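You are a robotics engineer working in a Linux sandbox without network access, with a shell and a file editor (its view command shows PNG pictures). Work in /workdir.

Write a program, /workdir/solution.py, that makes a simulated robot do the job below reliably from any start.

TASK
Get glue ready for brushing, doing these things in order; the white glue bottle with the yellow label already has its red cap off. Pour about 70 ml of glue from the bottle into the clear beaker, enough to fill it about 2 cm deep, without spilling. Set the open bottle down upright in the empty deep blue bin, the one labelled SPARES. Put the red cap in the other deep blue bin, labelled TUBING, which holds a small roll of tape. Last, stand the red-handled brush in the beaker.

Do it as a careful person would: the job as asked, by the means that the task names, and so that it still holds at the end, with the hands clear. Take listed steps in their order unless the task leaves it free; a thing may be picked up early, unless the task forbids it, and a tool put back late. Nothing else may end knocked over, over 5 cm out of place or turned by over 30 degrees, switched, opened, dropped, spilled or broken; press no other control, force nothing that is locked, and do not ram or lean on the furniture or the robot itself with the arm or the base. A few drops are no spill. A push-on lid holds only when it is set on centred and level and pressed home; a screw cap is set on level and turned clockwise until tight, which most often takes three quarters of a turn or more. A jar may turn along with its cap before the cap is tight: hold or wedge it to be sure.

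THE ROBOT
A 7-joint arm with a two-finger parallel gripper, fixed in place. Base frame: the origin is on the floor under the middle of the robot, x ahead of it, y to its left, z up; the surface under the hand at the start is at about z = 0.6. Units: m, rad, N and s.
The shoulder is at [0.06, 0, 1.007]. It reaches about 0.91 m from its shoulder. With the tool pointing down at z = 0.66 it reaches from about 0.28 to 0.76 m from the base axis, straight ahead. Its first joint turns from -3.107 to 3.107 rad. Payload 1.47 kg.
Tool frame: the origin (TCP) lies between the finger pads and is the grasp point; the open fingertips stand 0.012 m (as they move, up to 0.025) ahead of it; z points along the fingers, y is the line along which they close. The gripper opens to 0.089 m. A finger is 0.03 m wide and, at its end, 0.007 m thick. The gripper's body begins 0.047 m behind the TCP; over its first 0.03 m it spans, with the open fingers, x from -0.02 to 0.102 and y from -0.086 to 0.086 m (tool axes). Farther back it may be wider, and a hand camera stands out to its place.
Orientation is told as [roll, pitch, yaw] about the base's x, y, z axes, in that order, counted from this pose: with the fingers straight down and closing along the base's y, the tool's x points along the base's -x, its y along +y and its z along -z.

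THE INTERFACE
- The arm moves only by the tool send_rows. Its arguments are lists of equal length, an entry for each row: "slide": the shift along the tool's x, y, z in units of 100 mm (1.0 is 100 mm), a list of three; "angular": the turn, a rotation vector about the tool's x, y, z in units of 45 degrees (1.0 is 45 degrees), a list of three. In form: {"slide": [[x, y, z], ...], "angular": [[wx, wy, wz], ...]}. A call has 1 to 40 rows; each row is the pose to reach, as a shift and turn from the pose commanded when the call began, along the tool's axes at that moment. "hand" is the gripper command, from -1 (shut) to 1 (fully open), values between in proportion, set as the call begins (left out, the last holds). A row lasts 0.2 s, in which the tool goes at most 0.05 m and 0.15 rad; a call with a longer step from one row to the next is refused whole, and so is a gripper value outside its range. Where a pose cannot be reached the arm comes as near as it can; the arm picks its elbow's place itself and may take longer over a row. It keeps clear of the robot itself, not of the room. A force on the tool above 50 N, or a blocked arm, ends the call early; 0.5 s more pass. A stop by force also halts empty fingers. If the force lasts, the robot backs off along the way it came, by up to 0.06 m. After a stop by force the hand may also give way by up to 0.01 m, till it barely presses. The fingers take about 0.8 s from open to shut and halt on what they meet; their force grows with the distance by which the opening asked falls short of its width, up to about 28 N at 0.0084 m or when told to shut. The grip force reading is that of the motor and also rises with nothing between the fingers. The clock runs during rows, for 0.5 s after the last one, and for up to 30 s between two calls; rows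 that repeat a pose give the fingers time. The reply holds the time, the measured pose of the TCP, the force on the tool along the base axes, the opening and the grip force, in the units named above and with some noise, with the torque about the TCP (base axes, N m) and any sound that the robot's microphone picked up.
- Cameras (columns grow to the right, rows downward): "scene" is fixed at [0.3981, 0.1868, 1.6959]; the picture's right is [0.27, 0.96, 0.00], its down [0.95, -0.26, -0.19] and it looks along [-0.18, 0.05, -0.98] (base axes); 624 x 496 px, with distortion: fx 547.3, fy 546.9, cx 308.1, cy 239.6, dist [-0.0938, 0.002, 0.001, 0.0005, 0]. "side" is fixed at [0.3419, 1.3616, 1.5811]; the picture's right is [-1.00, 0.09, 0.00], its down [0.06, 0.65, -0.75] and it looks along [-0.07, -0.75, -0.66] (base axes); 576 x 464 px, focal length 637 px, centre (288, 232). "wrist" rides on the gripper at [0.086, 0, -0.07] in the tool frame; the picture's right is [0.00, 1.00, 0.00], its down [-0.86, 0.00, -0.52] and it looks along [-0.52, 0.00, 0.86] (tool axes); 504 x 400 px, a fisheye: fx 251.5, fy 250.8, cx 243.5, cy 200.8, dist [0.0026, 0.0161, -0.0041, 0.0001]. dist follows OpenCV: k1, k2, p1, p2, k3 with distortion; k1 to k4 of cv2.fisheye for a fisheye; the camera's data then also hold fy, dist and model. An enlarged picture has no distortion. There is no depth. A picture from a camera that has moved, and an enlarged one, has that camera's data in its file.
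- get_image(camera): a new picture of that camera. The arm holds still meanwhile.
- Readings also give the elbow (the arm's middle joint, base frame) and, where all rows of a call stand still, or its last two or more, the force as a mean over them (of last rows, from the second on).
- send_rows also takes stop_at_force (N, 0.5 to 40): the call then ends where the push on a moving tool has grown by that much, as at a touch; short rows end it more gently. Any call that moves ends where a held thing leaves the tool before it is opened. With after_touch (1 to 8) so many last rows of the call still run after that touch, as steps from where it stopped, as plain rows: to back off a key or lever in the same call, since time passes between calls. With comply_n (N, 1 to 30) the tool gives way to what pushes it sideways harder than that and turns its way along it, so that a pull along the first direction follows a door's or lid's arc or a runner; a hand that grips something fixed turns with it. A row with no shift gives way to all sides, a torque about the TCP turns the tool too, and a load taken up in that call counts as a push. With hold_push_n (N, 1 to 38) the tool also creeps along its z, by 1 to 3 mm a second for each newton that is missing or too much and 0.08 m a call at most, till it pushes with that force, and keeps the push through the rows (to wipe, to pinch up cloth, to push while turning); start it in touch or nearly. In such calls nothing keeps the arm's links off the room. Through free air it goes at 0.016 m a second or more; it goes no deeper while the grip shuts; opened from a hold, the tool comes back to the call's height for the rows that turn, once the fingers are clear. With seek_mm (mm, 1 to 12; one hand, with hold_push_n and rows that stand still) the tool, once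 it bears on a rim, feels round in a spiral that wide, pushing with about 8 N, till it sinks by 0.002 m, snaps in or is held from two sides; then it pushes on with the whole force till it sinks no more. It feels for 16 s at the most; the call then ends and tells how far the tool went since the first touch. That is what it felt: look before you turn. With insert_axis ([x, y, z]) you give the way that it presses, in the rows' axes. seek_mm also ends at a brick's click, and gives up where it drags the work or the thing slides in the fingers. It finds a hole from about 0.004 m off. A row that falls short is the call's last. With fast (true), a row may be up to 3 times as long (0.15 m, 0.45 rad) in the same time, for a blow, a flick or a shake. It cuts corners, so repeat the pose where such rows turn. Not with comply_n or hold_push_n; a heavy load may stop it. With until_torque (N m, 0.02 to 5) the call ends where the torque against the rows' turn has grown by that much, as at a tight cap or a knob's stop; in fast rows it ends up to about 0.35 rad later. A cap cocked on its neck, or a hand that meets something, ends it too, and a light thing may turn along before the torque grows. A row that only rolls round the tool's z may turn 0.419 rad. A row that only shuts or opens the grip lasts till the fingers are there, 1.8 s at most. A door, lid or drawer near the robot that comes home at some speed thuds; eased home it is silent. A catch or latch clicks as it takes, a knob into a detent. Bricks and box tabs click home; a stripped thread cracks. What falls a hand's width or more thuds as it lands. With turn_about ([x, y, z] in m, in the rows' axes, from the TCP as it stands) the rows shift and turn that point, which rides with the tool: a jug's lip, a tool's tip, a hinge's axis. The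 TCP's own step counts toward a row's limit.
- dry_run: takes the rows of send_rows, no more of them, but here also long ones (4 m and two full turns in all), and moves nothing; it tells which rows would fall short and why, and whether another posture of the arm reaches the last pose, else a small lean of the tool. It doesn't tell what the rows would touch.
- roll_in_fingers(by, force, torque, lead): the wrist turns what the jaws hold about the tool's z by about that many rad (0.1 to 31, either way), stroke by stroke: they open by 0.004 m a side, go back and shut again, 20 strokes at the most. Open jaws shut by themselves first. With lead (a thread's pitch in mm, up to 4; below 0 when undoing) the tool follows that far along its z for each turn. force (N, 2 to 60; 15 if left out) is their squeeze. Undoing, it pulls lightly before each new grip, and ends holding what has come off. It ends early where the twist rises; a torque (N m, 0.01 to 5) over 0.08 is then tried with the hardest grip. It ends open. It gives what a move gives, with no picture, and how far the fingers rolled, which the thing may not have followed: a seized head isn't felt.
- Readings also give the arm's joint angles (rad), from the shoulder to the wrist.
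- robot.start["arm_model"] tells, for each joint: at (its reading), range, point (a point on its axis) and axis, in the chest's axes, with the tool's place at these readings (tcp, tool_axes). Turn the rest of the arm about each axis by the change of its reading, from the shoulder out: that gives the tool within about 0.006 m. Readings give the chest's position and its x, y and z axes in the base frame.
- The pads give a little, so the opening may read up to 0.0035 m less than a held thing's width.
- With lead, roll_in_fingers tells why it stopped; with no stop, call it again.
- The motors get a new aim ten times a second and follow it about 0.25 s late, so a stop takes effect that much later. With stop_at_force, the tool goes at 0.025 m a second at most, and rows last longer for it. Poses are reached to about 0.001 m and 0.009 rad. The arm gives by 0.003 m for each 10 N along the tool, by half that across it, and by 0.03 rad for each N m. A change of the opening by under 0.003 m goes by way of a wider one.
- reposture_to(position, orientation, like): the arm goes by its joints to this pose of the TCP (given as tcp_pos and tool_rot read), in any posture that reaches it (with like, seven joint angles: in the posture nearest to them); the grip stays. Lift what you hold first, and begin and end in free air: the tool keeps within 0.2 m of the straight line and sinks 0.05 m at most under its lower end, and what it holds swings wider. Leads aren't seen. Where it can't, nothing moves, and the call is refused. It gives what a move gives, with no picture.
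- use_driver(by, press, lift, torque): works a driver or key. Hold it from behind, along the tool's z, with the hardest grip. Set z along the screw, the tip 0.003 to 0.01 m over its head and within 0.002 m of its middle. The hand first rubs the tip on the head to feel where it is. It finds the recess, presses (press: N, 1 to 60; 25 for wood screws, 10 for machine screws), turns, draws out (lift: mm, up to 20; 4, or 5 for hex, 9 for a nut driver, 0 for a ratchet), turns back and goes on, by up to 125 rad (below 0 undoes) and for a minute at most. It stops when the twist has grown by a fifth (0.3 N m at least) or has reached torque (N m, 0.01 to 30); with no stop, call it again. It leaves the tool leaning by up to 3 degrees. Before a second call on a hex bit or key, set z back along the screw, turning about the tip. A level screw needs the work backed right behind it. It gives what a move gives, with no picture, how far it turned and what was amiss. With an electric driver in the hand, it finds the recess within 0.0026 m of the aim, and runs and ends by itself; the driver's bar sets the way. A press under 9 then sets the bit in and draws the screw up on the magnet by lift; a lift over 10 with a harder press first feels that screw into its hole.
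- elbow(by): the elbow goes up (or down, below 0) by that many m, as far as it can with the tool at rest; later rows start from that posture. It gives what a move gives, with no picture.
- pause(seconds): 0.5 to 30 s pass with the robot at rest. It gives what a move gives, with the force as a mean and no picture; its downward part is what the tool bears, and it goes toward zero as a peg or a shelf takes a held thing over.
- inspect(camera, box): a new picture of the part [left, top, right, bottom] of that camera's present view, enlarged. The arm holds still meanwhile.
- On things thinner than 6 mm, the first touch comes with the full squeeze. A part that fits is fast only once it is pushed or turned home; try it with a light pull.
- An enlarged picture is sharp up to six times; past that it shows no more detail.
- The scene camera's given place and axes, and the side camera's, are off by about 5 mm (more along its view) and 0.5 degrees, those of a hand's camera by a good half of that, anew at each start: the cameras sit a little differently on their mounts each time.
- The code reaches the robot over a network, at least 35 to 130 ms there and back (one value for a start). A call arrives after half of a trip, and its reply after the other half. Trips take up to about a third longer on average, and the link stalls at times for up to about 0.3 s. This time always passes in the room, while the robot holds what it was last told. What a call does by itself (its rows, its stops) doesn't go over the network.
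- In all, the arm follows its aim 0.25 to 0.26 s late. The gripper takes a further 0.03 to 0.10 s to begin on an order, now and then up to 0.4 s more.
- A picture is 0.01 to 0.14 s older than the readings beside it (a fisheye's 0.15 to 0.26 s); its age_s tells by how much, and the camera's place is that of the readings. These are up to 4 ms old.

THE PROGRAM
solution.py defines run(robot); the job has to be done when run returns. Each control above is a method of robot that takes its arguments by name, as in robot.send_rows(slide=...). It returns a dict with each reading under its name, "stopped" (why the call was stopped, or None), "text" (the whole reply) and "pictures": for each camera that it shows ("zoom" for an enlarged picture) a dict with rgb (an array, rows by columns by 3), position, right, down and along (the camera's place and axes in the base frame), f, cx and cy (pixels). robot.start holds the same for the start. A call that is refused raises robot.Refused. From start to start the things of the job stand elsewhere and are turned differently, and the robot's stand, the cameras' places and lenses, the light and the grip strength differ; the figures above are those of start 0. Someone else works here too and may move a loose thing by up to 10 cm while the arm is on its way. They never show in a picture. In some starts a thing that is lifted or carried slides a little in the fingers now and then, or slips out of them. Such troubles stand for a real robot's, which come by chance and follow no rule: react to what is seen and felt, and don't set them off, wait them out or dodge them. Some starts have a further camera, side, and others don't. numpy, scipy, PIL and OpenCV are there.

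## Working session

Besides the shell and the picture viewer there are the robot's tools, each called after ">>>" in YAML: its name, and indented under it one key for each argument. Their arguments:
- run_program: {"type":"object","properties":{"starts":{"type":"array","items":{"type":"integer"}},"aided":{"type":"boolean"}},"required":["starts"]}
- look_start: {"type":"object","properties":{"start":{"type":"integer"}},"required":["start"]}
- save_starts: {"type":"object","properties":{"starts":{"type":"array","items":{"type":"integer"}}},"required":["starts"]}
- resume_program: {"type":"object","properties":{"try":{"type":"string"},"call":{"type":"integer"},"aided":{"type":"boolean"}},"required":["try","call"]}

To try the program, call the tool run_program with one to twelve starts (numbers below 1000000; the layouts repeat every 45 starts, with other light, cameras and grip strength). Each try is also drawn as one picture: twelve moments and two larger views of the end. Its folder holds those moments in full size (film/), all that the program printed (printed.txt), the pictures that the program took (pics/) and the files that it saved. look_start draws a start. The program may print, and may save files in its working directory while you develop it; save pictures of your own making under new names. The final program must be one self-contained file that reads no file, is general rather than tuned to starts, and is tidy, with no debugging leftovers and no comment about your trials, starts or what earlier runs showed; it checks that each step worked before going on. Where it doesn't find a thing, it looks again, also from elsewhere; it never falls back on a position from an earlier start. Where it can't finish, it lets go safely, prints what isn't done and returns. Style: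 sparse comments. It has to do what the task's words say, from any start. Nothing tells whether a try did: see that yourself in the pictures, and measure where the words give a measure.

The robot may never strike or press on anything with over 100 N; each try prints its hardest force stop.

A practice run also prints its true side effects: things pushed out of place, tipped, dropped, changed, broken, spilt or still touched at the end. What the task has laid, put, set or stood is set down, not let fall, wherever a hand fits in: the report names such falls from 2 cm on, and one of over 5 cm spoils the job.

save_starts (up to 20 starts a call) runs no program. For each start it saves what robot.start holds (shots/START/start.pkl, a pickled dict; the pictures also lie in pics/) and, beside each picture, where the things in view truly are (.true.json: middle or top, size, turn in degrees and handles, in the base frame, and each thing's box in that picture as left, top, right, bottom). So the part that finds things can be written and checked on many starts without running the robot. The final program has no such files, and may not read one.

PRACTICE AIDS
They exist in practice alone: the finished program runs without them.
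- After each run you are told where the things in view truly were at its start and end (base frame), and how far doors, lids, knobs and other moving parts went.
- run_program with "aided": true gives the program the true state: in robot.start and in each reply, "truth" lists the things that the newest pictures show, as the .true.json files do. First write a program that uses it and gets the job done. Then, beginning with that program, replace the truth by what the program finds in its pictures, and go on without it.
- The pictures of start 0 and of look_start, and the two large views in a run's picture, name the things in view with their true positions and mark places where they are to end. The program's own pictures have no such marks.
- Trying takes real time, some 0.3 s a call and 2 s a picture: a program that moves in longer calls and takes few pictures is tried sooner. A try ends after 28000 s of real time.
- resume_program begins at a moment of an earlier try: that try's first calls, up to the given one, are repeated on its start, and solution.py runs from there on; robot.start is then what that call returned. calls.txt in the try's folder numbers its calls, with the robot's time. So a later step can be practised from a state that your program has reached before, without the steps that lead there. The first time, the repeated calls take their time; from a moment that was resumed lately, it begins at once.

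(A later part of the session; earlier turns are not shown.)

>>> run_program:
  starts: [12,30,21,43,9]
  aided: true

```text
start 12: the program ran to its end; ended at 151 s after 143 calls; force stops 0; side effects: glue bottle/cap tipped; glue bottle/cap was dropped, not set down; picture: runs/033_start12/film.png
truly, at the start (base frame, m): glue bottle middle [0.343, -0.085, 0.666], turned -52.0 degrees; lab beaker middle [0.318, 0.127, 0.647], turned 103.0 degrees; shelf bin top [0.507, 0.364, 0.604], turned 180.0 degrees; glue bottle cap middle [0.3, 0.044, 0.608], turned 180.0 degrees; shelf bin top [0.337, 0.364, 0.604], turned 180.0 degrees; glue brush middle [0.786, -0.091, 0.606], turned 54.0 degrees; tubing bin middle [0.337, 0.364, 0.662], turned 180.0 degrees; maroon dust sheet middle [0.247, 0.551, 0.67]; insulating tape middle [0.337, 0.424, 0.613], turned 180.0 degrees; spares bin middle [0.507, 0.364, 0.662], turned 180.0 degrees
truly, at the end (base frame, m): glue bottle middle [0.343, -0.085, 0.666], turned -52.0 degrees; lab beaker middle [0.318, 0.127, 0.647], turned 103.0 degrees; shelf bin top [0.507, 0.364, 0.604], turned 180.0 degrees; glue bottle cap middle [0.326, 0.273, 0.619], turned 156.0 degrees; shelf bin top [0.337, 0.364, 0.604], turned 180.0 degrees; glue brush middle [0.786, -0.091, 0.606], turned 54.0 degrees; spares bin middle [0.507, 0.364, 0.662], turned 180.0 degrees; tubing bin middle [0.337, 0.364, 0.662], turned 180.0 degrees; insulating tape middle [0.337, 0.424, 0.613], turned 180.0 degrees; blue parts bin middle [0.736, 0.369, 0.637], turned -169.0 degrees; maroon dust sheet middle [0.247, 0.551, 0.67]; spanner middle [0.738, 0.354, 0.608], turned -92.0 degrees
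DROPPED 0 b
  tight [-43. -24.] q 0 lean 30 roll 0.10 gap 0.029 F 4.0
DROPPED 1 b
  noway [-92.  10.] q 1
Trying again: there is no safe way to the cap.
Trying again: there is no safe way to the cap.
Trying again: there is no safe way to the cap.
Trying again: there is no safe way to the cap.
FAILED there is no safe way to the cap

start 30: the program ran to its end; ended at 110 s after 93 calls; force stops 0; side effects: glue bottle/cap was dropped, not set down; picture: runs/033_start30/film.png
truly, at the start (base frame, m): glue bottle middle [0.291, 0.303, 0.666], turned 160.0 degrees; lab beaker middle [0.661, 0.384, 0.647], turned 17.0 degrees; shelf bin top [0.224, 0.564, 0.604], turned -135.0 degrees; glue bottle cap middle [0.304, 0.191, 0.608], turned -135.0 degrees; shelf bin top [0.104, 0.443, 0.604], turned -135.0 degrees; glue brush middle [0.5, 0.524, 0.606], turned -36.0 degrees
truly, at the end (base frame, m): glue bottle middle [0.291, 0.303, 0.666], turned 160.0 degrees; lab beaker middle [0.661, 0.384, 0.647], turned 17.0 degrees; shelf bin top [0.224, 0.564, 0.604], turned -135.0 degrees; glue bottle cap middle [0.098, 0.459, 0.612], turned -171.0 degrees; shelf bin top [0.104, 0.443, 0.604], turned -135.0 degrees; glue brush middle [0.5, 0.524, 0.606], turned -36.0 degrees; spares bin middle [0.224, 0.564, 0.662], turned -135.0 degrees; tubing bin middle [0.104, 0.443, 0.662], turned -135.0 degrees; insulating tape middle [0.061, 0.486, 0.613], turned -135.0 degrees; maroon dust sheet middle [-0.109, 0.529, 0.67]; blue parts bin middle [0.382, 0.729, 0.637], turned -124.0 degrees; spanner middle [0.395, 0.72, 0.608], turned -47.0 degrees
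DROPPED 0 b
  noway [16. -8.] q 0
Trying again: there is no safe way to the cap.
Trying again: there is no safe way to the cap.
Trying again: there is no safe way to the cap.
Trying again: there is no safe way to the cap.
FAILED there is no safe way to the cap

start 21: the program ran to its end; ended at 801 s after 509 calls; force stops 0; side effects: glue bottle/cap tipped; picture: runs/033_start21/film.png
truly, at the start (base frame, m): glue bottle middle [0.412, 0.197, 0.666], turned 66.0 degrees; lab beaker middle [0.478, 0.303, 0.647], turned -178.0 degrees; shelf bin top [0.245, 0.484, 0.604], turned 38.0 degrees; glue bottle cap middle [0.322, 0.102, 0.608], turned -135.0 degrees; shelf bin top [0.122, 0.354, 0.604], turned -135.0 degrees; glue brush middle [0.607, 0.429, 0.606], turned 58.0 degrees
truly, at the end (base frame, m): glue bottle middle [0.412, 0.197, 0.666], turned 66.0 degrees; lab beaker middle [0.478, 0.303, 0.647], turned -178.0 degrees; shelf bin top [0.245, 0.484, 0.604], turned 38.0 degrees; glue bottle cap middle [0.487, 0.41, 0.615], turned 135.0 degrees; shelf bin top [0.122, 0.354, 0.604], turned -135.0 degrees; glue brush middle [0.607, 0.429, 0.606], turned 58.0 degrees; spanner middle [0.413, 0.631, 0.608], turned -47.0 degrees; blue parts bin middle [0.401, 0.64, 0.637], turned -124.0 degrees; spares bin middle [0.245, 0.484, 0.662], turned 38.0 degrees; tubing bin middle [0.122, 0.354, 0.662], turned -135.0 degrees
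   send_rows 45.4 3: the held thing left the too [-0.7, -0.2, 0.6] None
DROPPED 0 b
  tight [-42.  27.] q 0 lean 0 roll -0.12 gap 0.029 F 1.1
DROPPED 1 b
  tight [  2. -44.] q 2 lean 20 roll 0.00 gap 0.029 F 1.5
REFUSED reposture_to it found no way there; nothing moved
  tight [-131. -312.] q 1 lean 0 roll -0.00 gap 0.016 F 1.2
  tight [-220. -296.] q 1 lean 0 roll -0.00 gap 0.016 F 1.2
  tight [-226. -298.] q 1 lean -0 roll -0.00 gap 0.016 F 3.0
  tight [-225. -298.] q 1 lean -0 roll -0.00 gap 0.016 F 1.4
  tight [-223. -297.] q 1 lean -0 roll -0.00 gap 0.016 F 1.4
  tight [-227. -297.] q 1 lean 10 roll 0.00 gap 0.016 F 1.3
  tight [-223. -298.] q 1 lean 0 roll 0.00 gap 0.016 F 2.2
  tight [-226. -296.] q 1 lean 0 roll 0.00 gap 0.016 F 1.0
  tight [-223. -296.] q 1 lean 0 roll 0.00 gap 0.016 F 1.8
  tight [-226. -298.] q 1 lean 0 roll -0.00 gap 0.016 F 1.4
  tight [-225. -298.] q 1 lean -0 roll 0.00 gap 0.016 F 2.0
  tight [-226. -296.] q 1 lean -0 roll 0.00 gap 0.016 F 2.7
  tight [-226. -298.] q 1 lean 0 roll -0.00 gap 0.016 F 1.5
  tight [-224. -299.] q 1 lean 0 roll -0.00 gap 0.016 F 1.6
FAILED the attempts had no effect

start 43: the program ran to its end; ended at 207 s after 164 calls; force stops 0; side effects: none; picture: runs/033_start43/film.png
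truly, at the start (base frame, m): glue bottle middle [0.286, -0.45, 0.666], turned 103.0 degrees; lab beaker middle [0.446, -0.3, 0.647], turned -122.0 degrees; shelf bin top [0.584, -0.133, 0.604], turned 135.0 degrees; glue bottle cap middle [0.211, -0.213, 0.608], turned 135.0 degrees; shelf bin top [0.464, -0.013, 0.604], turned 135.0 degrees; glue brush middle [0.478, -0.496, 0.606], turned -9.0 degrees; spares bin middle [0.584, -0.133, 0.662], turned 135.0 degrees
truly, at the end (base frame, m): glue bottle middle [0.286, -0.45, 0.666], turned 103.0 degrees; lab beaker middle [0.446, -0.3, 0.647], turned -122.0 degrees; shelf bin top [0.584, -0.133, 0.604], turned 135.0 degrees; glue bottle cap middle [0.43, -0.013, 0.612], turned -112.0 degrees; shelf bin top [0.464, -0.013, 0.604], turned 135.0 degrees; glue brush middle [0.478, -0.496, 0.606], turned -9.0 degrees; tubing bin middle [0.464, -0.013, 0.662], turned 135.0 degrees; insulating tape middle [0.506, 0.03, 0.613], turned 135.0 degrees; spares bin middle [0.584, -0.133, 0.662], turned 135.0 degrees; maroon dust sheet middle [0.529, 0.18, 0.67]
DROPPED 0 b
DROPPED 1 b
  tight [-77.   9.] q 0 lean 20 roll 0.00 gap 0.029 F 1.7
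DROPPED 2 b

start 9: the program ran to its end; ended at 178 s after 136 calls; force stops 0; side effects: none; picture: runs/033_start9/film.png
truly, at the start (base frame, m): glue bottle middle [0.23, 0.256, 0.666], turned 39.0 degrees; lab beaker middle [0.345, 0.371, 0.647], turned 16.0 degrees; shelf bin top [0.194, 0.573, 0.604], turned -132.0 degrees; glue bottle cap middle [0.265, 0.166, 0.608], turned -135.0 degrees; shelf bin top [0.065, 0.419, 0.604], turned -135.0 degrees; glue brush middle [0.553, 0.539, 0.606], turned -54.0 degrees; tubing bin middle [0.065, 0.419, 0.662], turned -135.0 degrees; insulating tape middle [0.023, 0.461, 0.613], turned -135.0 degrees; spares bin middle [0.194, 0.573, 0.662], turned -132.0 degrees
truly, at the end (base frame, m): glue bottle middle [0.23, 0.256, 0.666], turned 39.0 degrees; lab beaker middle [0.345, 0.371, 0.647], turned 16.0 degrees; shelf bin top [0.194, 0.573, 0.604], turned -132.0 degrees; glue bottle cap middle [0.055, 0.371, 0.612], turned -66.0 degrees; shelf bin top [0.065, 0.419, 0.604], turned -135.0 degrees; glue brush middle [0.553, 0.539, 0.606], turned -54.0 degrees; tubing bin middle [0.065, 0.419, 0.662], turned -135.0 degrees; insulating tape middle [0.023, 0.461, 0.613], turned -135.0 degrees; spares bin middle [0.194, 0.573, 0.662], turned -132.0 degrees; maroon dust sheet middle [-0.18, 0.599, 0.67]
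REFUSED reposture_to it found no way there; nothing moved
DROPPED 0 b
  tight [ 11. -42.] q 0 lean 20 roll 0.01 gap 0.029 F 1.3
DROPPED 1 b
  tight [ 15. -32.] q 0 lean 10 roll -0.00 gap 0.028 F 1.5
DROPPED 2 b
```

```bash
cd /workdir && ls src && wc -l src/* && cat build.sh
```

```text
p1_core.py
p2_see.py
p3_plan.py
p4_drive.py
p5_scene.py
p6_job.py
  295 src/p1_core.py
  506 src/p2_see.py
  280 src/p3_plan.py
   70 src/p4_drive.py
  243 src/p5_scene.py
  368 src/p6_job.py
 1762 total
cd /workdir; cat src/p1_core.py src/p2_see.py src/p3_plan.py src/p4_drive.py src/p5_scene.py src/p6_job.py $1 > solution.py
```

```bash
cd /workdir && cat src/p6_job*
```

```text
class Job:
    def __init__(self, robot):
        self.driver = Driver(robot)
        self.scene = Scene(self.driver, robot.start["pictures"])
        self.places = self.scene.places
        self.false_alarms, self.blocked = Counter(), []
        self.full_weight, self.poured = None, 0.0
        self.steepest, self.pitch = FIRST_TILT, 0.0

    def planner(self, without=None):
        places = {name: place for name, place in self.places.items() if name != without}
        return Planner(self.driver.arm, self.scene.table, places)

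    def body(self, opening=None):
        opening = opening or round(max(self.driver.gap, 0.0), 2)
        return body_with(self.scene.held, self.scene.grasp, opening) if self.scene.held else hand_spheres(opening)

    def check(self, stop=None):
        held = self.scene.held
        if held and self.driver.gap < 0.007:
            self.scene.let_go(set_down=False)
            raise Setback(f"the {held} slipped out of the fingers")
        if stop:
            raise Setback(f"the arm stopped: {stop}")

    def move(self, *poses, **options):
        self.check(self.driver.move(*poses, **options))

    def rise(self):
        above = hovering(self.driver.pose, self.body())
        if above[2, 3] > self.driver.pose[2, 3] + 0.015:
            self.move(above)

    def travel(self, paths, body, target=None, penalty=0.0):
        """Goes to the start of the best path that the arm can get to, and returns its index."""
        planner = self.planner(target if target in SHAPES or self.scene.held == "brush" else None)
        upright = self.scene.grasp[2, :3] if self.scene.held == "bottle" else None
        for pose in self.blocked:
            alike = (np.abs(paths[:, -1] - pose) < [0.2, 0.2, 0.2, 0.015]).all((1, 2))
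            penalty = np.where(alike, np.inf, penalty)
        ways = planner.rate(paths, body, penalty)
        for _ in range(4):
            index, postures = planner.route(self.driver.q, ways, body, upright)
            if index is None:
                break
            hitch = self.driver.reposture(postures)
            self.check()
            if not hitch:
                return index
            ways = [way for way in ways if np.abs(way[2] - postures[-1]).max() > 0.5]
        if target in self.places:
            self.scene.doubt(target)
        raise NoWay(f"there is no safe way to the {target or 'viewpoint'}")

    def survey(self):
        start = self.driver.pose
        self.scene.locate_table()
        for shift in (0, 0, 0.1), (0.1, 0, 0.1), (0, 0.1, 0.1), (-0.1, 0, 0.1), (0, -0.1, 0.1):
            if self.scene.table is None:
                self.driver.move(frame(shift) @ start, stop_at_force=8)
                self.scene.locate_table()
        if self.scene.table is None:
            raise Failure("cannot find the table with the bins")
        self.search(*SIGNS)

    def search(self, *names):
        """Looks from one viewpoint after another until there is no doubt about the things named."""
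        scene = self.scene
        for viewpoint in [None, *VIEWPOINTS]:
            if all(scene.is_sure(name) or scene.is_off_table(name) for name in names):
                return
            self.rise()
            with suppress(NoWay):
                if viewpoint:
                    self.travel(viewpoints(scene.table, *viewpoint), self.body())
                scene.look("wrist")
                scene.look("scene")

    def find(self, *names):
        self.search(*names)
        for name in names:
            if name not in self.places and not self.scene.is_off_table(name):
                raise Failure(f"cannot find the {name}")

    def unchanged(self, target, names=SIGNS):
        """Whether a new look shows the target, the held thing and their neighbours where they are taken to be."""
        scene = self.scene
        lie = scene.cap_quarters, scene.cap_yaw
        scene.look("wrist", names)
        if target == "cap" and lie != (scene.cap_quarters, scene.cap_yaw):
            raise Setback("the cap lies otherwise than it seemed")
        if target in scene.missing and self.false_alarms[target] < 2:
            place = scene.forget(target)
            self.find(target)
            self.false_alarms[target] += target in self.places and apart(place, self.places[target]) < 0.02
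            return False
        return all(shift < (0.008 if name in (target, scene.held) else 0.02) for name, shift in scene.shifts.items())

    def confirm(self, target, names=SIGNS):
        if not self.unchanged(target, names):
            raise Setback(f"something has moved at the {target}")

    def reach(self, target, paths, opening, penalty=0.0):
        """Gets over the target on the best of paths(body), anew while looks show changes; returns the path's index."""
        for _ in range(5):
            body = self.body(opening)
            index = self.travel(paths(body), body, target, penalty)
            if self.unchanged(target):
                return index
            if target in SIGNS and target not in self.places:
                break
        raise Setback(f"things do not stay in place at the {target}")

    def descend_to(self, goal, height, **options):
        """Lines up over the goal, then goes down to so far above it."""
        above = self.driver.pose[2, 3] - goal[2, 3]
        return self.driver.move(raised(goal, above)) or self.driver.move(raised(goal, min(height, above)), **options)

    def pick(self, name, grasps, penalties, opening):
        def goals():
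            place, floor = self.places[name], self.scene.floor(name)
            first_yaw = self.scene.cap_yaw if name == "cap" else 0.0
            poses = standing(place, floor)[None] if name == "brush" else all_round(place, floor, first_yaw)
            return (poses[:, None] @ grasps).reshape(-1, 4, 4)

        self.driver.grip(opening)
        index = self.reach(name, lambda body: descents(goals(), body), opening, np.resize(penalties, len(goals())))
        for height in 0.06, 0.0:
            stop = self.descend_to(goals()[index], height, step=0.004, stop_at_force=6)
            if stop:
                self.blocked.append(goals()[index])
            self.check(stop)
            self.confirm(name)
        self.driver.grip(0.0)
        if not GRIP_RANGES[name][0] < self.driver.gap < GRIP_RANGES[name][1]:
            self.driver.grip(opening)
            self.scene.forget(name)
            raise Setback(f"the fingers missed the {name}")
        self.scene.take(name)
        self.scene.look("wrist", [])
        self.rise()
        self.scene.look("wrist")

    def put(self, target, spots, opening, penalty=0.0):
        """Sets the held thing down at the best of spots() and lets go."""
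        name = self.scene.held
        index = self.reach(target, lambda body: descents(spots() @ self.scene.grasp, body), opening, penalty)
        if target == "beaker":
            self.check(self.descend_to(spots()[index] @ self.scene.grasp, BEAKER_H + 0.015, stop_at_force=4))
            self.confirm(target)
        goal = spots()[index] @ self.scene.grasp
        touch = (self.descend_to(goal, 0.012, step=0.005, stop_at_force=4)
                 or self.driver.move(raised(goal, -0.03), step=0.001, stop_at_force=3))
        self.check()
        if not touch or self.driver.pose[2, 3] > goal[2, 3] + 0.018:
            self.scene.doubt(target)
            self.scene.grasp_known = False
            raise Setback(f"the {name} did not come down where it should")
        if name == "bottle":
            self.confirm(name, [])
        self.driver.grip(opening)
        self.scene.let_go(set_down=True)
        self.rise()
        self.scene.look("wrist")

    def lay_down(self, penalty=0.0):
        name, spots = self.scene.held, handy_spots(self.scene.table)
        if name == "cap":
            spots, penalty = self.cap_rests(spots)
        opening = {"bottle": BOTTLE_OPENING, "cap": CAP_RELEASE, "brush": BRUSH_OPENING}[name]
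        self.put("table", lambda: spots, opening, penalty)

    def pick_costs(self, spots, grasps, opening, penalties=0.0):
        """What the best of the grasps would cost at each of the spots, 5 at most."""
        hand, costs = hand_spheres(opening), np.full(len(spots), 5.0)
        paths = descents((spots[:, None] @ grasps).reshape(-1, 4, 4), hand)
        for cost, index, _ in self.planner().rate(paths, hand, np.resize(penalties, len(paths)))[::-1]:
            costs[index // len(grasps)] = min(cost, 5.0)
        return costs

    def best_cost(self, paths, body, target=None, penalty=0.0):
        ways = self.planner(target).rate(paths, body, penalty)
        return ways[0][0] if ways else np.inf

    def put_cost(self, name, grasp, spots, opening, target):
        body = body_with(name, grasp, opening)
        return self.best_cost(descents(spots @ grasp, body), body, target)

    def bottle_spots(self):
        return bin_spots(self.places["spares"], 0.06, 0.03)

    def take_bottle(self):
        """Picks the bottle up, or grips it anew if it has slid far in the fingers."""
        scene = self.scene
        if scene.held == "bottle":
            if scene.grasp_known:
                return
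            self.lay_down()
        self.find("bottle")
        grasps, penalties = np.array([bottle_grasp(lean) for lean in np.radians([18, 25, 32])]), []
        for grasp in grasps:
            body = body_with("bottle", grasp, BOTTLE_RELEASE)
            pours = pour_paths(self.places["beaker"], grasp, body)
            penalties.append(min(self.best_cost(pours, body, "bottle", pour_penalties(grasp)), 10)
                             + min(self.put_cost("bottle", grasp, self.bottle_spots(), BOTTLE_RELEASE, "bottle"), 10))
        self.steepest, self.pitch = FIRST_TILT, 0.0
        self.pick("bottle", grasps, penalties, BOTTLE_OPENING)

    def weigh_poured(self, seconds):
        weight = self.driver.load(seconds)
        self.check()
        return (self.full_weight - weight) / NEWTON_PER_ML

    def pour(self):
        """Pours in rounds, each a little steeper, and weighs the bottle between them."""
        def tip_to(*tilts):
            self.move(*[pouring(self.places["beaker"], POUR_STANCES[index], np.radians(tilt))[0] @ scene.grasp
                        for tilt in tilts], step=0.015, spin=0.04)

        scene = self.scene
        self.find("beaker", "spares")
        self.take_bottle()
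        if self.full_weight is None:
            weight = self.driver.load(60)
            self.check()
            self.full_weight = weight
        index = self.reach("beaker", lambda body: pour_paths(self.places["beaker"], scene.grasp, body), 2 * BOTTLE_R,
                           pour_penalties(scene.grasp))
        tip_to(0, 20)
        while not self.has_poured():
            for tilts in (40, 52, 60), (67, 74):
                tip_to(*tilts)
                self.confirm("beaker", ["beaker"])
            # A turn of the bottle in the fingers is only seen to within a few degrees.
            self.steepest -= min(np.degrees(abs(scene.slide[3] - self.pitch)), 3)
            self.pitch = scene.slide[3]
            try:
                for tilt in self.steepest - np.array([8, 4, 0, 0, 0]):
                    tip_to(tilt)
                    if self.weigh_poured(3) > POUR_ML + 20:
                        break
            finally:
                if scene.held:
                    tip_to(80, 70, 60, 50, 40)
            self.poured = self.weigh_poured(60)
            if self.steepest >= LAST_TILT and not self.has_poured():
                raise Failure(f"the bottle gave only {self.poured:.0f} ml")
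            self.steepest = min(self.steepest + (POUR_ML - self.poured) / ML_PER_DEGREE, LAST_TILT)
        print(f"Poured {self.poured:.0f} ml by weight.")
        tip_to(20, 0)

    def has_poured(self):
        return self.poured > POUR_ML - 7

    def stow_bottle(self):
        self.find("beaker", "spares")
        self.take_bottle()
        self.put("spares", self.bottle_spots, BOTTLE_RELEASE)

    def cap_rests(self, spots):
        """The cap on the spots every way up, with what it would still cost to right it from there."""
        ahead, behind = (self.pick_costs(spots @ standing((0, 0, yaw), 0.0), cap_grasps()[1], CAP_OPENING)
                         for yaw in (0, np.pi))
        poses = np.concatenate([spots @ cap_lying(quarters) for quarters in (0, 1, -1, 2)])
        return poses, np.concatenate([0 * ahead, 3 + ahead, 3 + behind, 10 + np.minimum(ahead, behind)])

    def stow_cap(self):
        """Puts the cap in its bin, or first lays it on the table, nearer to upright if it has tipped over."""
        def spots():
            return bin_spots(self.places["tubing"], 0.075, 0.036)

        def bin_cost(grasp):
            return self.put_cost("cap", grasp, spots(), CAP_RELEASE, "cap")

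        scene = self.scene
        self.find("tubing", "cap")
        if scene.held != "cap":
            plain, turning = cap_grasps()
            if scene.cap_quarters:
                grasps, costs = turning, np.zeros((len(all_round((0, 0))), len(turning)))
                costs[1:] = np.inf if scene.cap_quarters == 1 else 0.0
            else:
                grasps, costs = plain, [bin_cost(grasp) + 0.08 * k for k, grasp in enumerate(plain)]
            try:
                self.pick("cap", grasps, costs, CAP_OPENING)
            except NoWay:
                self.pick("cap", *tight_cap_grasps(), NARROW_OPENING)
        if not scene.cap_quarters and np.isfinite(bin_cost(scene.grasp)):
            self.put("tubing", spots, CAP_RELEASE)
            scene.cap_fell = False
        else:
            self.lay_down()

    def is_in(self, name, bin_name):
        self.find(name, bin_name)
        return self.scene.lies_in(name, bin_name)

    def stand_brush(self):
        """Dips the brush, or first lays it where it can be gripped for that."""
        def dips():
            return dipped(self.places["beaker"])

        def dip_cost(grasp):
            return self.put_cost("brush", grasp, dips(), BRUSH_RELEASE, "beaker")

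        scene = self.scene
        self.find("beaker", "brush")
        if scene.brush_stands:
            return
        direct, awkward, awkwardness = brush_grasps()
        costs = np.array([dip_cost(grasp) for grasp in direct]) + 0.3 * np.abs(direct[:, 0, 2] - 0.4)
        if not np.isfinite(costs).any():
            raise NoWay("the brush cannot be brought into the beaker")
        if scene.held != "brush":
            penalties = np.append(costs, costs.min() + 1 + awkwardness)
            try:
                self.pick("brush", np.concatenate([direct, awkward]), penalties, BRUSH_OPENING)
            except NoWay:
                self.pick("brush", *far_brush_grasps(), WIDE_OPENING)
        if by_the_handle(scene.first_grasp) and scene.grasp_known and np.isfinite(dip_cost(scene.grasp)):
            self.put("beaker", dips, BRUSH_RELEASE)
            self.driver.move(raised(self.driver.pose, 0.08))
            return
        self.lay_down(self.pick_costs(handy_spots(scene.table), direct, BRUSH_OPENING, costs))

    def brush_stands(self):
        self.find("brush")
        return self.scene.brush_stands

    def attempt(self, act, worked):
        """Acts until it has worked."""
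        reason, left = "the attempts had no effect", ATTEMPTS
        while left > 0:
            left -= 1
            try:
                self.rise()
                act()
                if worked():
                    return
            except Setback as setback:
                reason, left = setback, left - 3 * isinstance(setback, NoWay)
                print(f"Trying again: {reason}.")
        if not worked():
            raise Failure(reason)

    def do(self):
        steps = [("pouring the glue", self.pour, self.has_poured),
                 ("setting the bottle in the SPARES bin", self.stow_bottle, partial(self.is_in, "bottle", "spares")),
                 ("putting the cap in the TUBING bin", self.stow_cap, partial(self.is_in, "cap", "tubing")),
                 ("standing the brush in the beaker", self.stand_brush, self.brush_stands)]
        try:
            self.survey()
            while steps:
                self.attempt(*steps[0][1:])
                del steps[0]
            print("Not done: setting down the cap, which fell into its bin and stays there." if self.scene.cap_fell
                  else "All four steps are done.")
        except Failure as failure:
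            print(f"Stopped: {failure}. Not done: {', '.join(step[0] for step in steps)}.")
            with suppress(Failure):
                if self.scene.held:
                    self.attempt(self.lay_down, lambda: not self.scene.held)
                self.rise()


def run(robot):
    Job(robot).do()
```

```bash
cd /workdir && cat src/p5_scene.py; grep -n "def cap_grasps" -A45 src/p3_plan.py; grep -n "def tight_cap" -A22 src/p3_plan.py; grep -n "def cap_lying" -A10 src/*.py
```

```text
BOTTLE_TOP = np.vstack([circle(NECK_R, BOTTLE_H, 8), circle(BOTTLE_R, 0.1, 8)])
# How a thing is told: the score that convinces anywhere, the score that confirms its known place,
# its telling points and the share of them that a picture must show, and what it might be taken for.
Sign = namedtuple("Sign", "finder convincing confirming points share lookalikes")
SIGNS = {"tubing": Sign(find_bin, 0.95, 0.8, BIN_TOPS, 0.3, ["spares"]),
         "spares": Sign(find_bin, 0.95, 0.8, BIN_TOPS, 0.3, ["tubing"]),
         "brush": Sign(find_brush, 0.9, 0.7, grid(np.linspace(-0.08, 0.03, 9), [-0.01, 0.01], [0.008]), 0.7, []),
         "cap": Sign(find_cap, 0.9, 0.5, circle(0.01, CAP_H / 2, 8), 0.9, ["brush"]),
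         "bottle": Sign(find_bottle, 0.6, 0.33, BOTTLE_TOP, 0.7, []),
         "beaker": Sign(find_beaker, 0.55, 0.36, circle(BEAKER_R, BEAKER_H, 32), 0.11, BINS)}


def ball(centre, radius):
    return centre + radius * np.vstack([circle(1, 0, 8), circle(0.7, 0.7, 8), circle(0.7, -0.7, 8), UP, -UP])


def apart(place, other):
    return np.linalg.norm(place[:2] - other[:2])


def is_clear(view, places, points):
    """Whether a thing at each of the places would show whole, large enough and from well above."""
    points = at(places, points)
    sight = view.position - points.mean(1)
    distance = np.linalg.norm(sight, axis=1)
    return (view.share(points) > 0.85) & (sight[:, 2] > 0.42 * distance) & (distance < 0.0026 * view.focal[0])


def uncertainty(view, place, points):
    points = at(place[None], points)[0]
    sight = view.position - points.mean(0)
    return (0.002 + 0.012 * (sight @ sight) / max(sight[2], 0.01)) / max(view.share(points), 0.05)


class Scene:
    """What the cameras have shown: the table, the places of the things and how the hand holds one of them."""

    def __init__(self, driver, pictures):
        self.driver = driver
        self.casts = {camera: colour_cast(pictures[camera]) for camera in CAMERAS}
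        self.seat = find_seat(View(pictures["wrist"], self.casts["wrist"]), driver.pose)
        self.table, self.tray_score = None, 0.0
        self.places, self.errors, self.sightings = {}, {}, Counter()
        self.shifts, self.missing, self.brush_stands = {}, set(), False
        self.held = self.grasp = self.first_grasp = self.first_slide = self.slide = None
        self.grasp_known = False
        self.cap_fell, self.cap_seen, self.cap_quarters, self.cap_yaw = False, True, 0, 0.0

    def is_sure(self, name):
        return self.sightings[name] >= 2 and self.errors[name] < 0.013 and (name != "cap" or self.cap_seen)

    def is_off_table(self, name):
        return name == self.held or name == "brush" and self.brush_stands

    def covered(self, name, spots):
        """Which of the spots lie within the outline of a bin or of the brush."""
        if name not in self.places:
            return np.zeros(len(spots), bool)
        half = (BIN_L / 2 + 0.005, BIN_W / 2 + 0.005) if name in BINS else (BRUSH_TIP + 0.01, 0.02)
        local = carry(np.linalg.inv(standing(self.places[name])), spots[:, :3] * [1, 1, 0])
        return (np.abs(local[:, :2]) < half).all(1)

    def lies_in(self, name, bin_name):
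        return name in self.places and self.covered(bin_name, self.places[name][None])[0]

    def floor(self, name):
        return BIN_FLOOR_Z if any(self.lies_in(name, bin_name) for bin_name in BINS if bin_name != name) else TABLE_Z

    def doubt(self, name):
        self.sightings[name], self.errors[name] = 0, 0.02

    def forget(self, name):
        self.doubt(name)
        return self.places.pop(name)

    def take(self, name):
        """The fingers have closed on the thing, which lines it up between them."""
        tool, floor = self.driver.pose, self.floor(name)
        place, yaw = self.forget(name), np.arctan2(tool[1, 0], tool[0, 0])
        lay = place[2] if name == "brush" else yaw
        yaw += np.pi * (np.cos(yaw - lay) < 0)
        middle = tool[:3, 3] + (place[:2] - tool[:2, 3]) @ heading(lay)[:2] * heading(yaw)
        pose = standing((*middle[:2], yaw), floor)
        if name == "cap":
            pose = pose @ cap_lying(np.copysign(self.cap_quarters, np.cos(yaw - self.cap_yaw)))
        self.held, self.grasp_known, self.first_slide, self.slide = name, True, None, None
        self.grasp = self.first_grasp = np.linalg.inv(pose) @ tool

    def let_go(self, set_down):
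        pose, name = self.driver.pose @ np.linalg.inv(self.grasp), self.held
        self.held = None
        if name == "cap":
            self.cap_fell, self.cap_seen = self.cap_fell or not set_down, set_down
            self.cap_quarters = round(1 - pose[2, 2]) if set_down else 0
            self.cap_yaw = np.arctan2(pose[1, 2], pose[0, 2])
            pose = frame(carry(pose, UP[None] * CAP_H / 2)[0])
        if set_down and pose[2, 2] > 0.9:
            self.places[name] = np.array([pose[0, 3], pose[1, 3], np.arctan2(pose[1, 0], pose[0, 0])])
            self.errors[name], self.sightings[name] = 0.012, 1

    def locate_table(self):
        shoulder = self.driver.arm.shoulder
        views = [self._view(camera, self.driver.picture(camera)) for camera in CAMERAS]
        for view in views:
            bins = [place for place, score in find_bins(view, partial(disc, shoulder, 0.9))[:2] if score > 0.6]
            table, score = find_table(views, shoulder, bins) if bins else (None, 0.0)
            if score > 0.5:
                self.table = table
                return

    def look(self, camera, names=SIGNS):
        """Takes a picture; notes in `shifts` how far it shows things off their places and in `missing` those gone."""
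        picture = self.driver.picture(camera)
        self.shifts, self.missing = {}, set()
        if camera == "wrist" and (self.held == "bottle" or self.held == "brush" and by_the_handle(self.first_grasp)):
            self._follow(self._view(camera, picture, hide_held=False))
        view = self._view(camera, picture)
        for name in names:
            # Only the hand camera tells a bin's front from its back.
            if name != self.held and (name not in BINS or camera == "wrist"):
                self._sight(view, name)
        if self.held != "brush" and "brush" not in self.places and "beaker" in self.places.keys() - self.missing:
            self.brush_stands |= shows_handle(view, self.places["beaker"])
        if camera == "wrist" and self.cap_fell and "cap" in names and "cap" in self.places.keys() - self.missing:
            self._examine_cap(view)
        if camera == "scene":
            tray, score = find_tray(view, self._table_spots)
            if score > self.tray_score:
                self.places["tray"], self.tray_score = tray, score

    def _view(self, camera, picture, hide_held=True):
        """The picture with the robot blanked."""
        view, driver = View(picture, self.casts[camera]), self.driver
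        *parts, housing = [part.reshape(-1, 3) for part in hand_parts(round(max(driver.gap, 0.0), 3))]
        if self.held and hide_held:
            parts.append(carry(np.linalg.inv(self.grasp), SHAPES[self.held][:, :3]))
        if camera == "wrist":
            view.position = view.position + driver.pose[:3, :3] @ self.seat
        else:
            parts += [housing, np.vstack([ball(UP * z, 0.04) for z in (-0.15, -0.25)])]
            centres, radii = driver.arm.links(driver.q)
            view.hide(map(ball, centres[0], radii))
        view.hide(carry(driver.pose, part) for part in parts)
        return view

    def _follow(self, view):
        self.slide = find_slide(view, self.driver.pose, self.held, self.first_grasp, self.slide)
        if self.first_slide is None:
            self.first_slide = self.slide
        pose, shape = slid(self.first_grasp, self.slide - self.first_slide)[0], SHAPES[self.held][:, :3]
        self.shifts[self.held] = np.linalg.norm(carry(self.grasp @ pose, shape) - shape, axis=1).max()
        self.grasp = np.linalg.inv(pose)
        self.grasp_known &= (np.abs(self.slide - self.first_slide) < [0.012, 0.012, 0.012, 0.22]).all()

    def _examine_cap(self, view):
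        """Tells from an enlarged picture how a cap that has fallen lies."""
        place, lift = self.places["cap"], self.floor("cap") - TABLE_Z
        middle = at(place[None], UP[None] * CAP_H / 2)[0, 0]
        if not self._in_view(view, "cap", place) or not is_clear(view, place[None], SIGNS["cap"].points)[0]:
            return
        half = np.clip(0.06 / view.pixel_size(middle), 42, 120)
        centre = np.clip(view.project(middle), half, view.size - half)
        box = np.concatenate([centre - half, centre + half]).astype(int).tolist()
        fit = partial(find_lie, self._view("wrist", self.driver.picture("wrist", box)), place, lift)
        side = fit(1, np.radians(np.arange(0, 180, 10)))
        lie, score = max(fit(0, [0.0]), side, fit(1, [side[0][1] + np.pi]), fit(2, [0.0]), key=second)
        if score > 1.0 and (not self.cap_seen or score > fit(self.cap_quarters, [self.cap_yaw])[1] + 0.18):
            self.cap_seen, (self.cap_quarters, self.cap_yaw) = True, lie

    def _table_spots(self, step):
        return carry(standing(self.table, 0.0), grid(*[np.arange(0, size, step) for size in TABLE_SIZE], [0.0]))

    def _in_view(self, view, name, place):
        """Whether the picture would show enough of the thing at that place, past the robot and the bins' walls."""
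        points = at(place[None], SIGNS[name].points)[0]
        shown = np.isfinite(view.sample("grey", points))
        walls = [wall for other in BINS if other in self.places for wall in prisms_of(other, self.places[other])]
        if walls and name not in BINS:
            lengths, sight = np.arange(0.03, 0.2, 0.004), view.position - points
            rays = points[:, None] + lengths[:, None] * (sight / np.linalg.norm(sight, axis=1, keepdims=True))[:, None]
            shown &= distances(walls, rays, 0.04 * lengths).min(1) > 0
        return shown.mean() > SIGNS[name].share

    def _sight(self, view, name):
        sign, known = SIGNS[name], self.places.get(name)
        in_view = known is not None and self._in_view(view, name, known)
        place, score = self._seek_near(view, name) if in_view else (None, 0.0)
        if score < sign.convincing:
            other, rival = self._seek_wide(view, name)
            if (rival > max(sign.convincing, score + 0.1) and is_clear(view, other[None], sign.points)[0]
                    and (known is None or self._in_view(view, name, other))):
                place, score = other, rival
        if score > sign.confirming and place is not None:
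            self._note(view, name, place[:3])
        if score <= sign.confirming and in_view:
            self.missing.add(name)

    def _seek_near(self, view, name):
        sign, known = SIGNS[name], self.places[name]
        radius = min(self.errors[name] + uncertainty(view, known, sign.points), 0.02)
        if name in BINS and not is_clear(view, known[None], sign.points)[0]:
            return None, bin_score(view, known + disc((0, 0), 0.01, 0.002), 0.25).max()
        distance = np.linalg.norm(at(known[None], sign.points)[0].mean(0) - view.position)
        close = name in ("beaker", "bottle") and distance < 0.13
        lift = self.floor(name) - TABLE_Z + (CAP_R - CAP_H / 2) * (name == "cap" and self.cap_quarters == 1)
        lifts = lift + (np.arange(-0.004, 0.005, 0.002) if close else np.zeros(1))

        def area(step):
            spots = disc(known, min(radius, 0.012), 0.002) if close else disc(known, radius, min(step, radius / 2))
            return np.column_stack([np.repeat(spots, len(lifts), 0), np.tile(lifts, len(spots))])

        return sign.finder(view, area)

    def _seek_wide(self, view, name):
        sign = SIGNS[name]
        core = sign.points[::4] * ([0.3, 0.3, 1] if name in ("brush", *BINS) else 1)

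        def area(step):
            spots = disc(self.places[name], 0.13, step) if self.is_sure(name) else self._table_spots(step)
            for other in sign.lookalikes:
                spots = spots[~self.covered(other, spots)]
            return spots[is_clear(view, spots, core)]

        if name not in BINS or self.is_sure(name):
            return sign.finder(view, area)
        return find_named_bin(view, area, name) if name == "tubing" or "tubing" in self.places else (None, 0.0)

    def _note(self, view, name, place):
        """Keeps the more exact of the old place and the new one, unless the thing has plainly moved."""
        points, known = SIGNS[name].points, self.places.get(name)
        error, shift = uncertainty(view, place, points), np.inf if known is None else apart(place, known)
        turned_round = name in BINS and known is not None and np.cos(place[2] - known[2]) < 0
        if turned_round and self.is_sure(name) and shift < 0.04:
            return
        if known is None or turned_round or shift > 1.3 * (error + self.errors[name]):
            self.sightings[name], self.errors[name] = 0, np.inf
        self.sightings[name] += bool(is_clear(view, place[None], points)[0])
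        if error < 1.2 * self.errors[name]:
            self.places[name], self.errors[name], self.shifts[name] = place, error, shift
            tape, score = find_tape(view, place) if name == "tubing" else (None, 0.0)
            if score > 0.7:
                self.places["tape"] = tape
177:def cap_grasps():
178-    """Plain grasps, and two for a quarter turn that lifts the +x side."""
179-    return np.array([cap_grasp(lean) for lean in (0, 15, 30)]), np.array([cap_grasp(-38), cap_grasp(52, np.pi)])
180-
181-
182-def tight_cap_grasps():
183-    """Grasps for a cap close to other things, in which both pads still meet its side, and their awkwardness."""
184-    options = grid([0, 10, 20, 30, 42], [0.0], [0.0, -0.006, 0.006, -0.011, 0.011], [0.0, -0.12, 0.12, -0.22, 0.22])
185-    grasps = np.array([cap_grasp(*option) for option in options])
186-    x, _, z = carry(np.linalg.inv(grasps), grid([-0.002, 0.002], [-CAP_R, CAP_R], [CAP_H - 0.003])).T
187-    meet = ((abs(x) < 0.015) & (z < fingertip_z(2 * CAP_R))).all(0)
188-    return grasps[meet], np.abs(options[meet]) @ [0.005, 0, 40, 3]
189-
190-
191-def brush_grasp(x, side, skew, lean, roll):
192-    return low_grasp(x, tool_axes(side + skew, lean, True) @ turn([1, 0, 0], roll), 2 * brush_half_width(x))
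193-
194-
195-def fitting_brush_grasps(options, opening):
196-    """Those of the grasps in which the brush goes between the open fingers, and their awkwardness."""
197-    x, _, skew, lean, roll = options.T
198-    fits = 2 * brush_half_width(x) / np.cos(skew) + 0.03 * np.tan(abs(skew)) < opening - 0.007
199-    awkwardness = 0.8 * abs(skew) + 0.4 * abs(lean) + 2 * abs(roll) + 0.1 * (x > 0) + 0.3 * (x > 0.04)
200-    return np.array([brush_grasp(*option) for option in options[fits]]), awkwardness[fits]
201-
202-
203-def brush_grasps():
204-    """Grasps that suit standing the brush up, others that only serve to bring it nearer, and their awkwardness."""
205-    direct = [low_grasp(-0.058, tool_axes(0.0, lean), 0.022) for lean in np.radians([8, 16, 24, 32])]
206-    options = grid([-0.066, -0.05, 0.027, 0.06], [0, np.pi], [0, -0.2, 0.2, -0.45, 0.45],
207-                   np.radians([-15, 0, 15, 30, 45]), [0, -0.14, 0.14])
208-    return np.array(direct), *fitting_brush_grasps(options, BRUSH_OPENING)
209-
210-
211-def far_brush_grasps():
212-    """Wide-open grasps, much askew, for a brush that lies far off; closing swings its longer end in under the hand."""
213-    options = grid([-0.066, -0.052, -0.04, 0.027, 0.06], [0, np.pi], [-0.45, 0.45, -0.65, 0.65, -0.85, 0.85],
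214-                   np.radians([35, 45, 52, 59]), [0, -0.1, 0.1])
215-    return fitting_brush_grasps(options[options[:, 0] * np.cos(options[:, 1]) > 0], WIDE_OPENING)
216-
217-
218-def by_the_handle(grasp):
219-    """Whether the brush is held at its handle's end, with the camera behind it and the bristles in its view."""
220-    return grasp[0, 0] < 0 and grasp[0, 3] < 0 and grasp[0, 2] > 0.1
221-
222-
182:def tight_cap_grasps():
183-    """Grasps for a cap close to other things, in which both pads still meet its side, and their awkwardness."""
184-    options = grid([0, 10, 20, 30, 42], [0.0], [0.0, -0.006, 0.006, -0.011, 0.011], [0.0, -0.12, 0.12, -0.22, 0.22])
185-    grasps = np.array([cap_grasp(*option) for option in options])
186-    x, _, z = carry(np.linalg.inv(grasps), grid([-0.002, 0.002], [-CAP_R, CAP_R], [CAP_H - 0.003])).T
187-    meet = ((abs(x) < 0.015) & (z < fingertip_z(2 * CAP_R))).all(0)
188-    return grasps[meet], np.abs(options[meet]) @ [0.005, 0, 40, 3]
189-
190-
191-def brush_grasp(x, side, skew, lean, roll):
192-    return low_grasp(x, tool_axes(side + skew, lean, True) @ turn([1, 0, 0], roll), 2 * brush_half_width(x))
193-
194-
195-def fitting_brush_grasps(options, opening):
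196-    """Those of the grasps in which the brush goes between the open fingers, and their awkwardness."""
197-    x, _, skew, lean, roll = options.T
198-    fits = 2 * brush_half_width(x) / np.cos(skew) + 0.03 * np.tan(abs(skew)) < opening - 0.007
199-    awkwardness = 0.8 * abs(skew) + 0.4 * abs(lean) + 2 * abs(roll) + 0.1 * (x > 0) + 0.3 * (x > 0.04)
200-    return np.array([brush_grasp(*option) for option in options[fits]]), awkwardness[fits]
201-
202-
203-def brush_grasps():
204-    """Grasps that suit standing the brush up, others that only serve to bring it nearer, and their awkwardness."""
src/p2_see.py:197:def cap_lying(quarters):
src/p2_see.py-198-    """The cap in the frame of its place, its top tipped toward x by so many quarter turns."""
src/p2_see.py-199-    axes = turn([0, 1, 0], quarters * np.pi / 2)
src/p2_see.py-200-    return frame(UP * (CAP_R if quarters % 2 else CAP_H / 2) - axes[:, 2] * CAP_H / 2, axes)
src/p2_see.py-201-
src/p2_see.py-202-
src/p2_see.py-203-def cap_outline_score(view, quarters, places):
src/p2_see.py-204-    middle, top = (at(places, carry(cap_lying(quarters), UP[None] * z)) for z in (CAP_H / 2, CAP_H))
src/p2_see.py-205-    axis = (top - middle) / (CAP_H / 2)
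src/p2_see.py-206-    outward = circle(1, 0, 28)[:, :2] @ sideways(view, middle[:, 0])
src/p2_see.py-207-    along = (outward * axis).sum(-1, keepdims=True)
```

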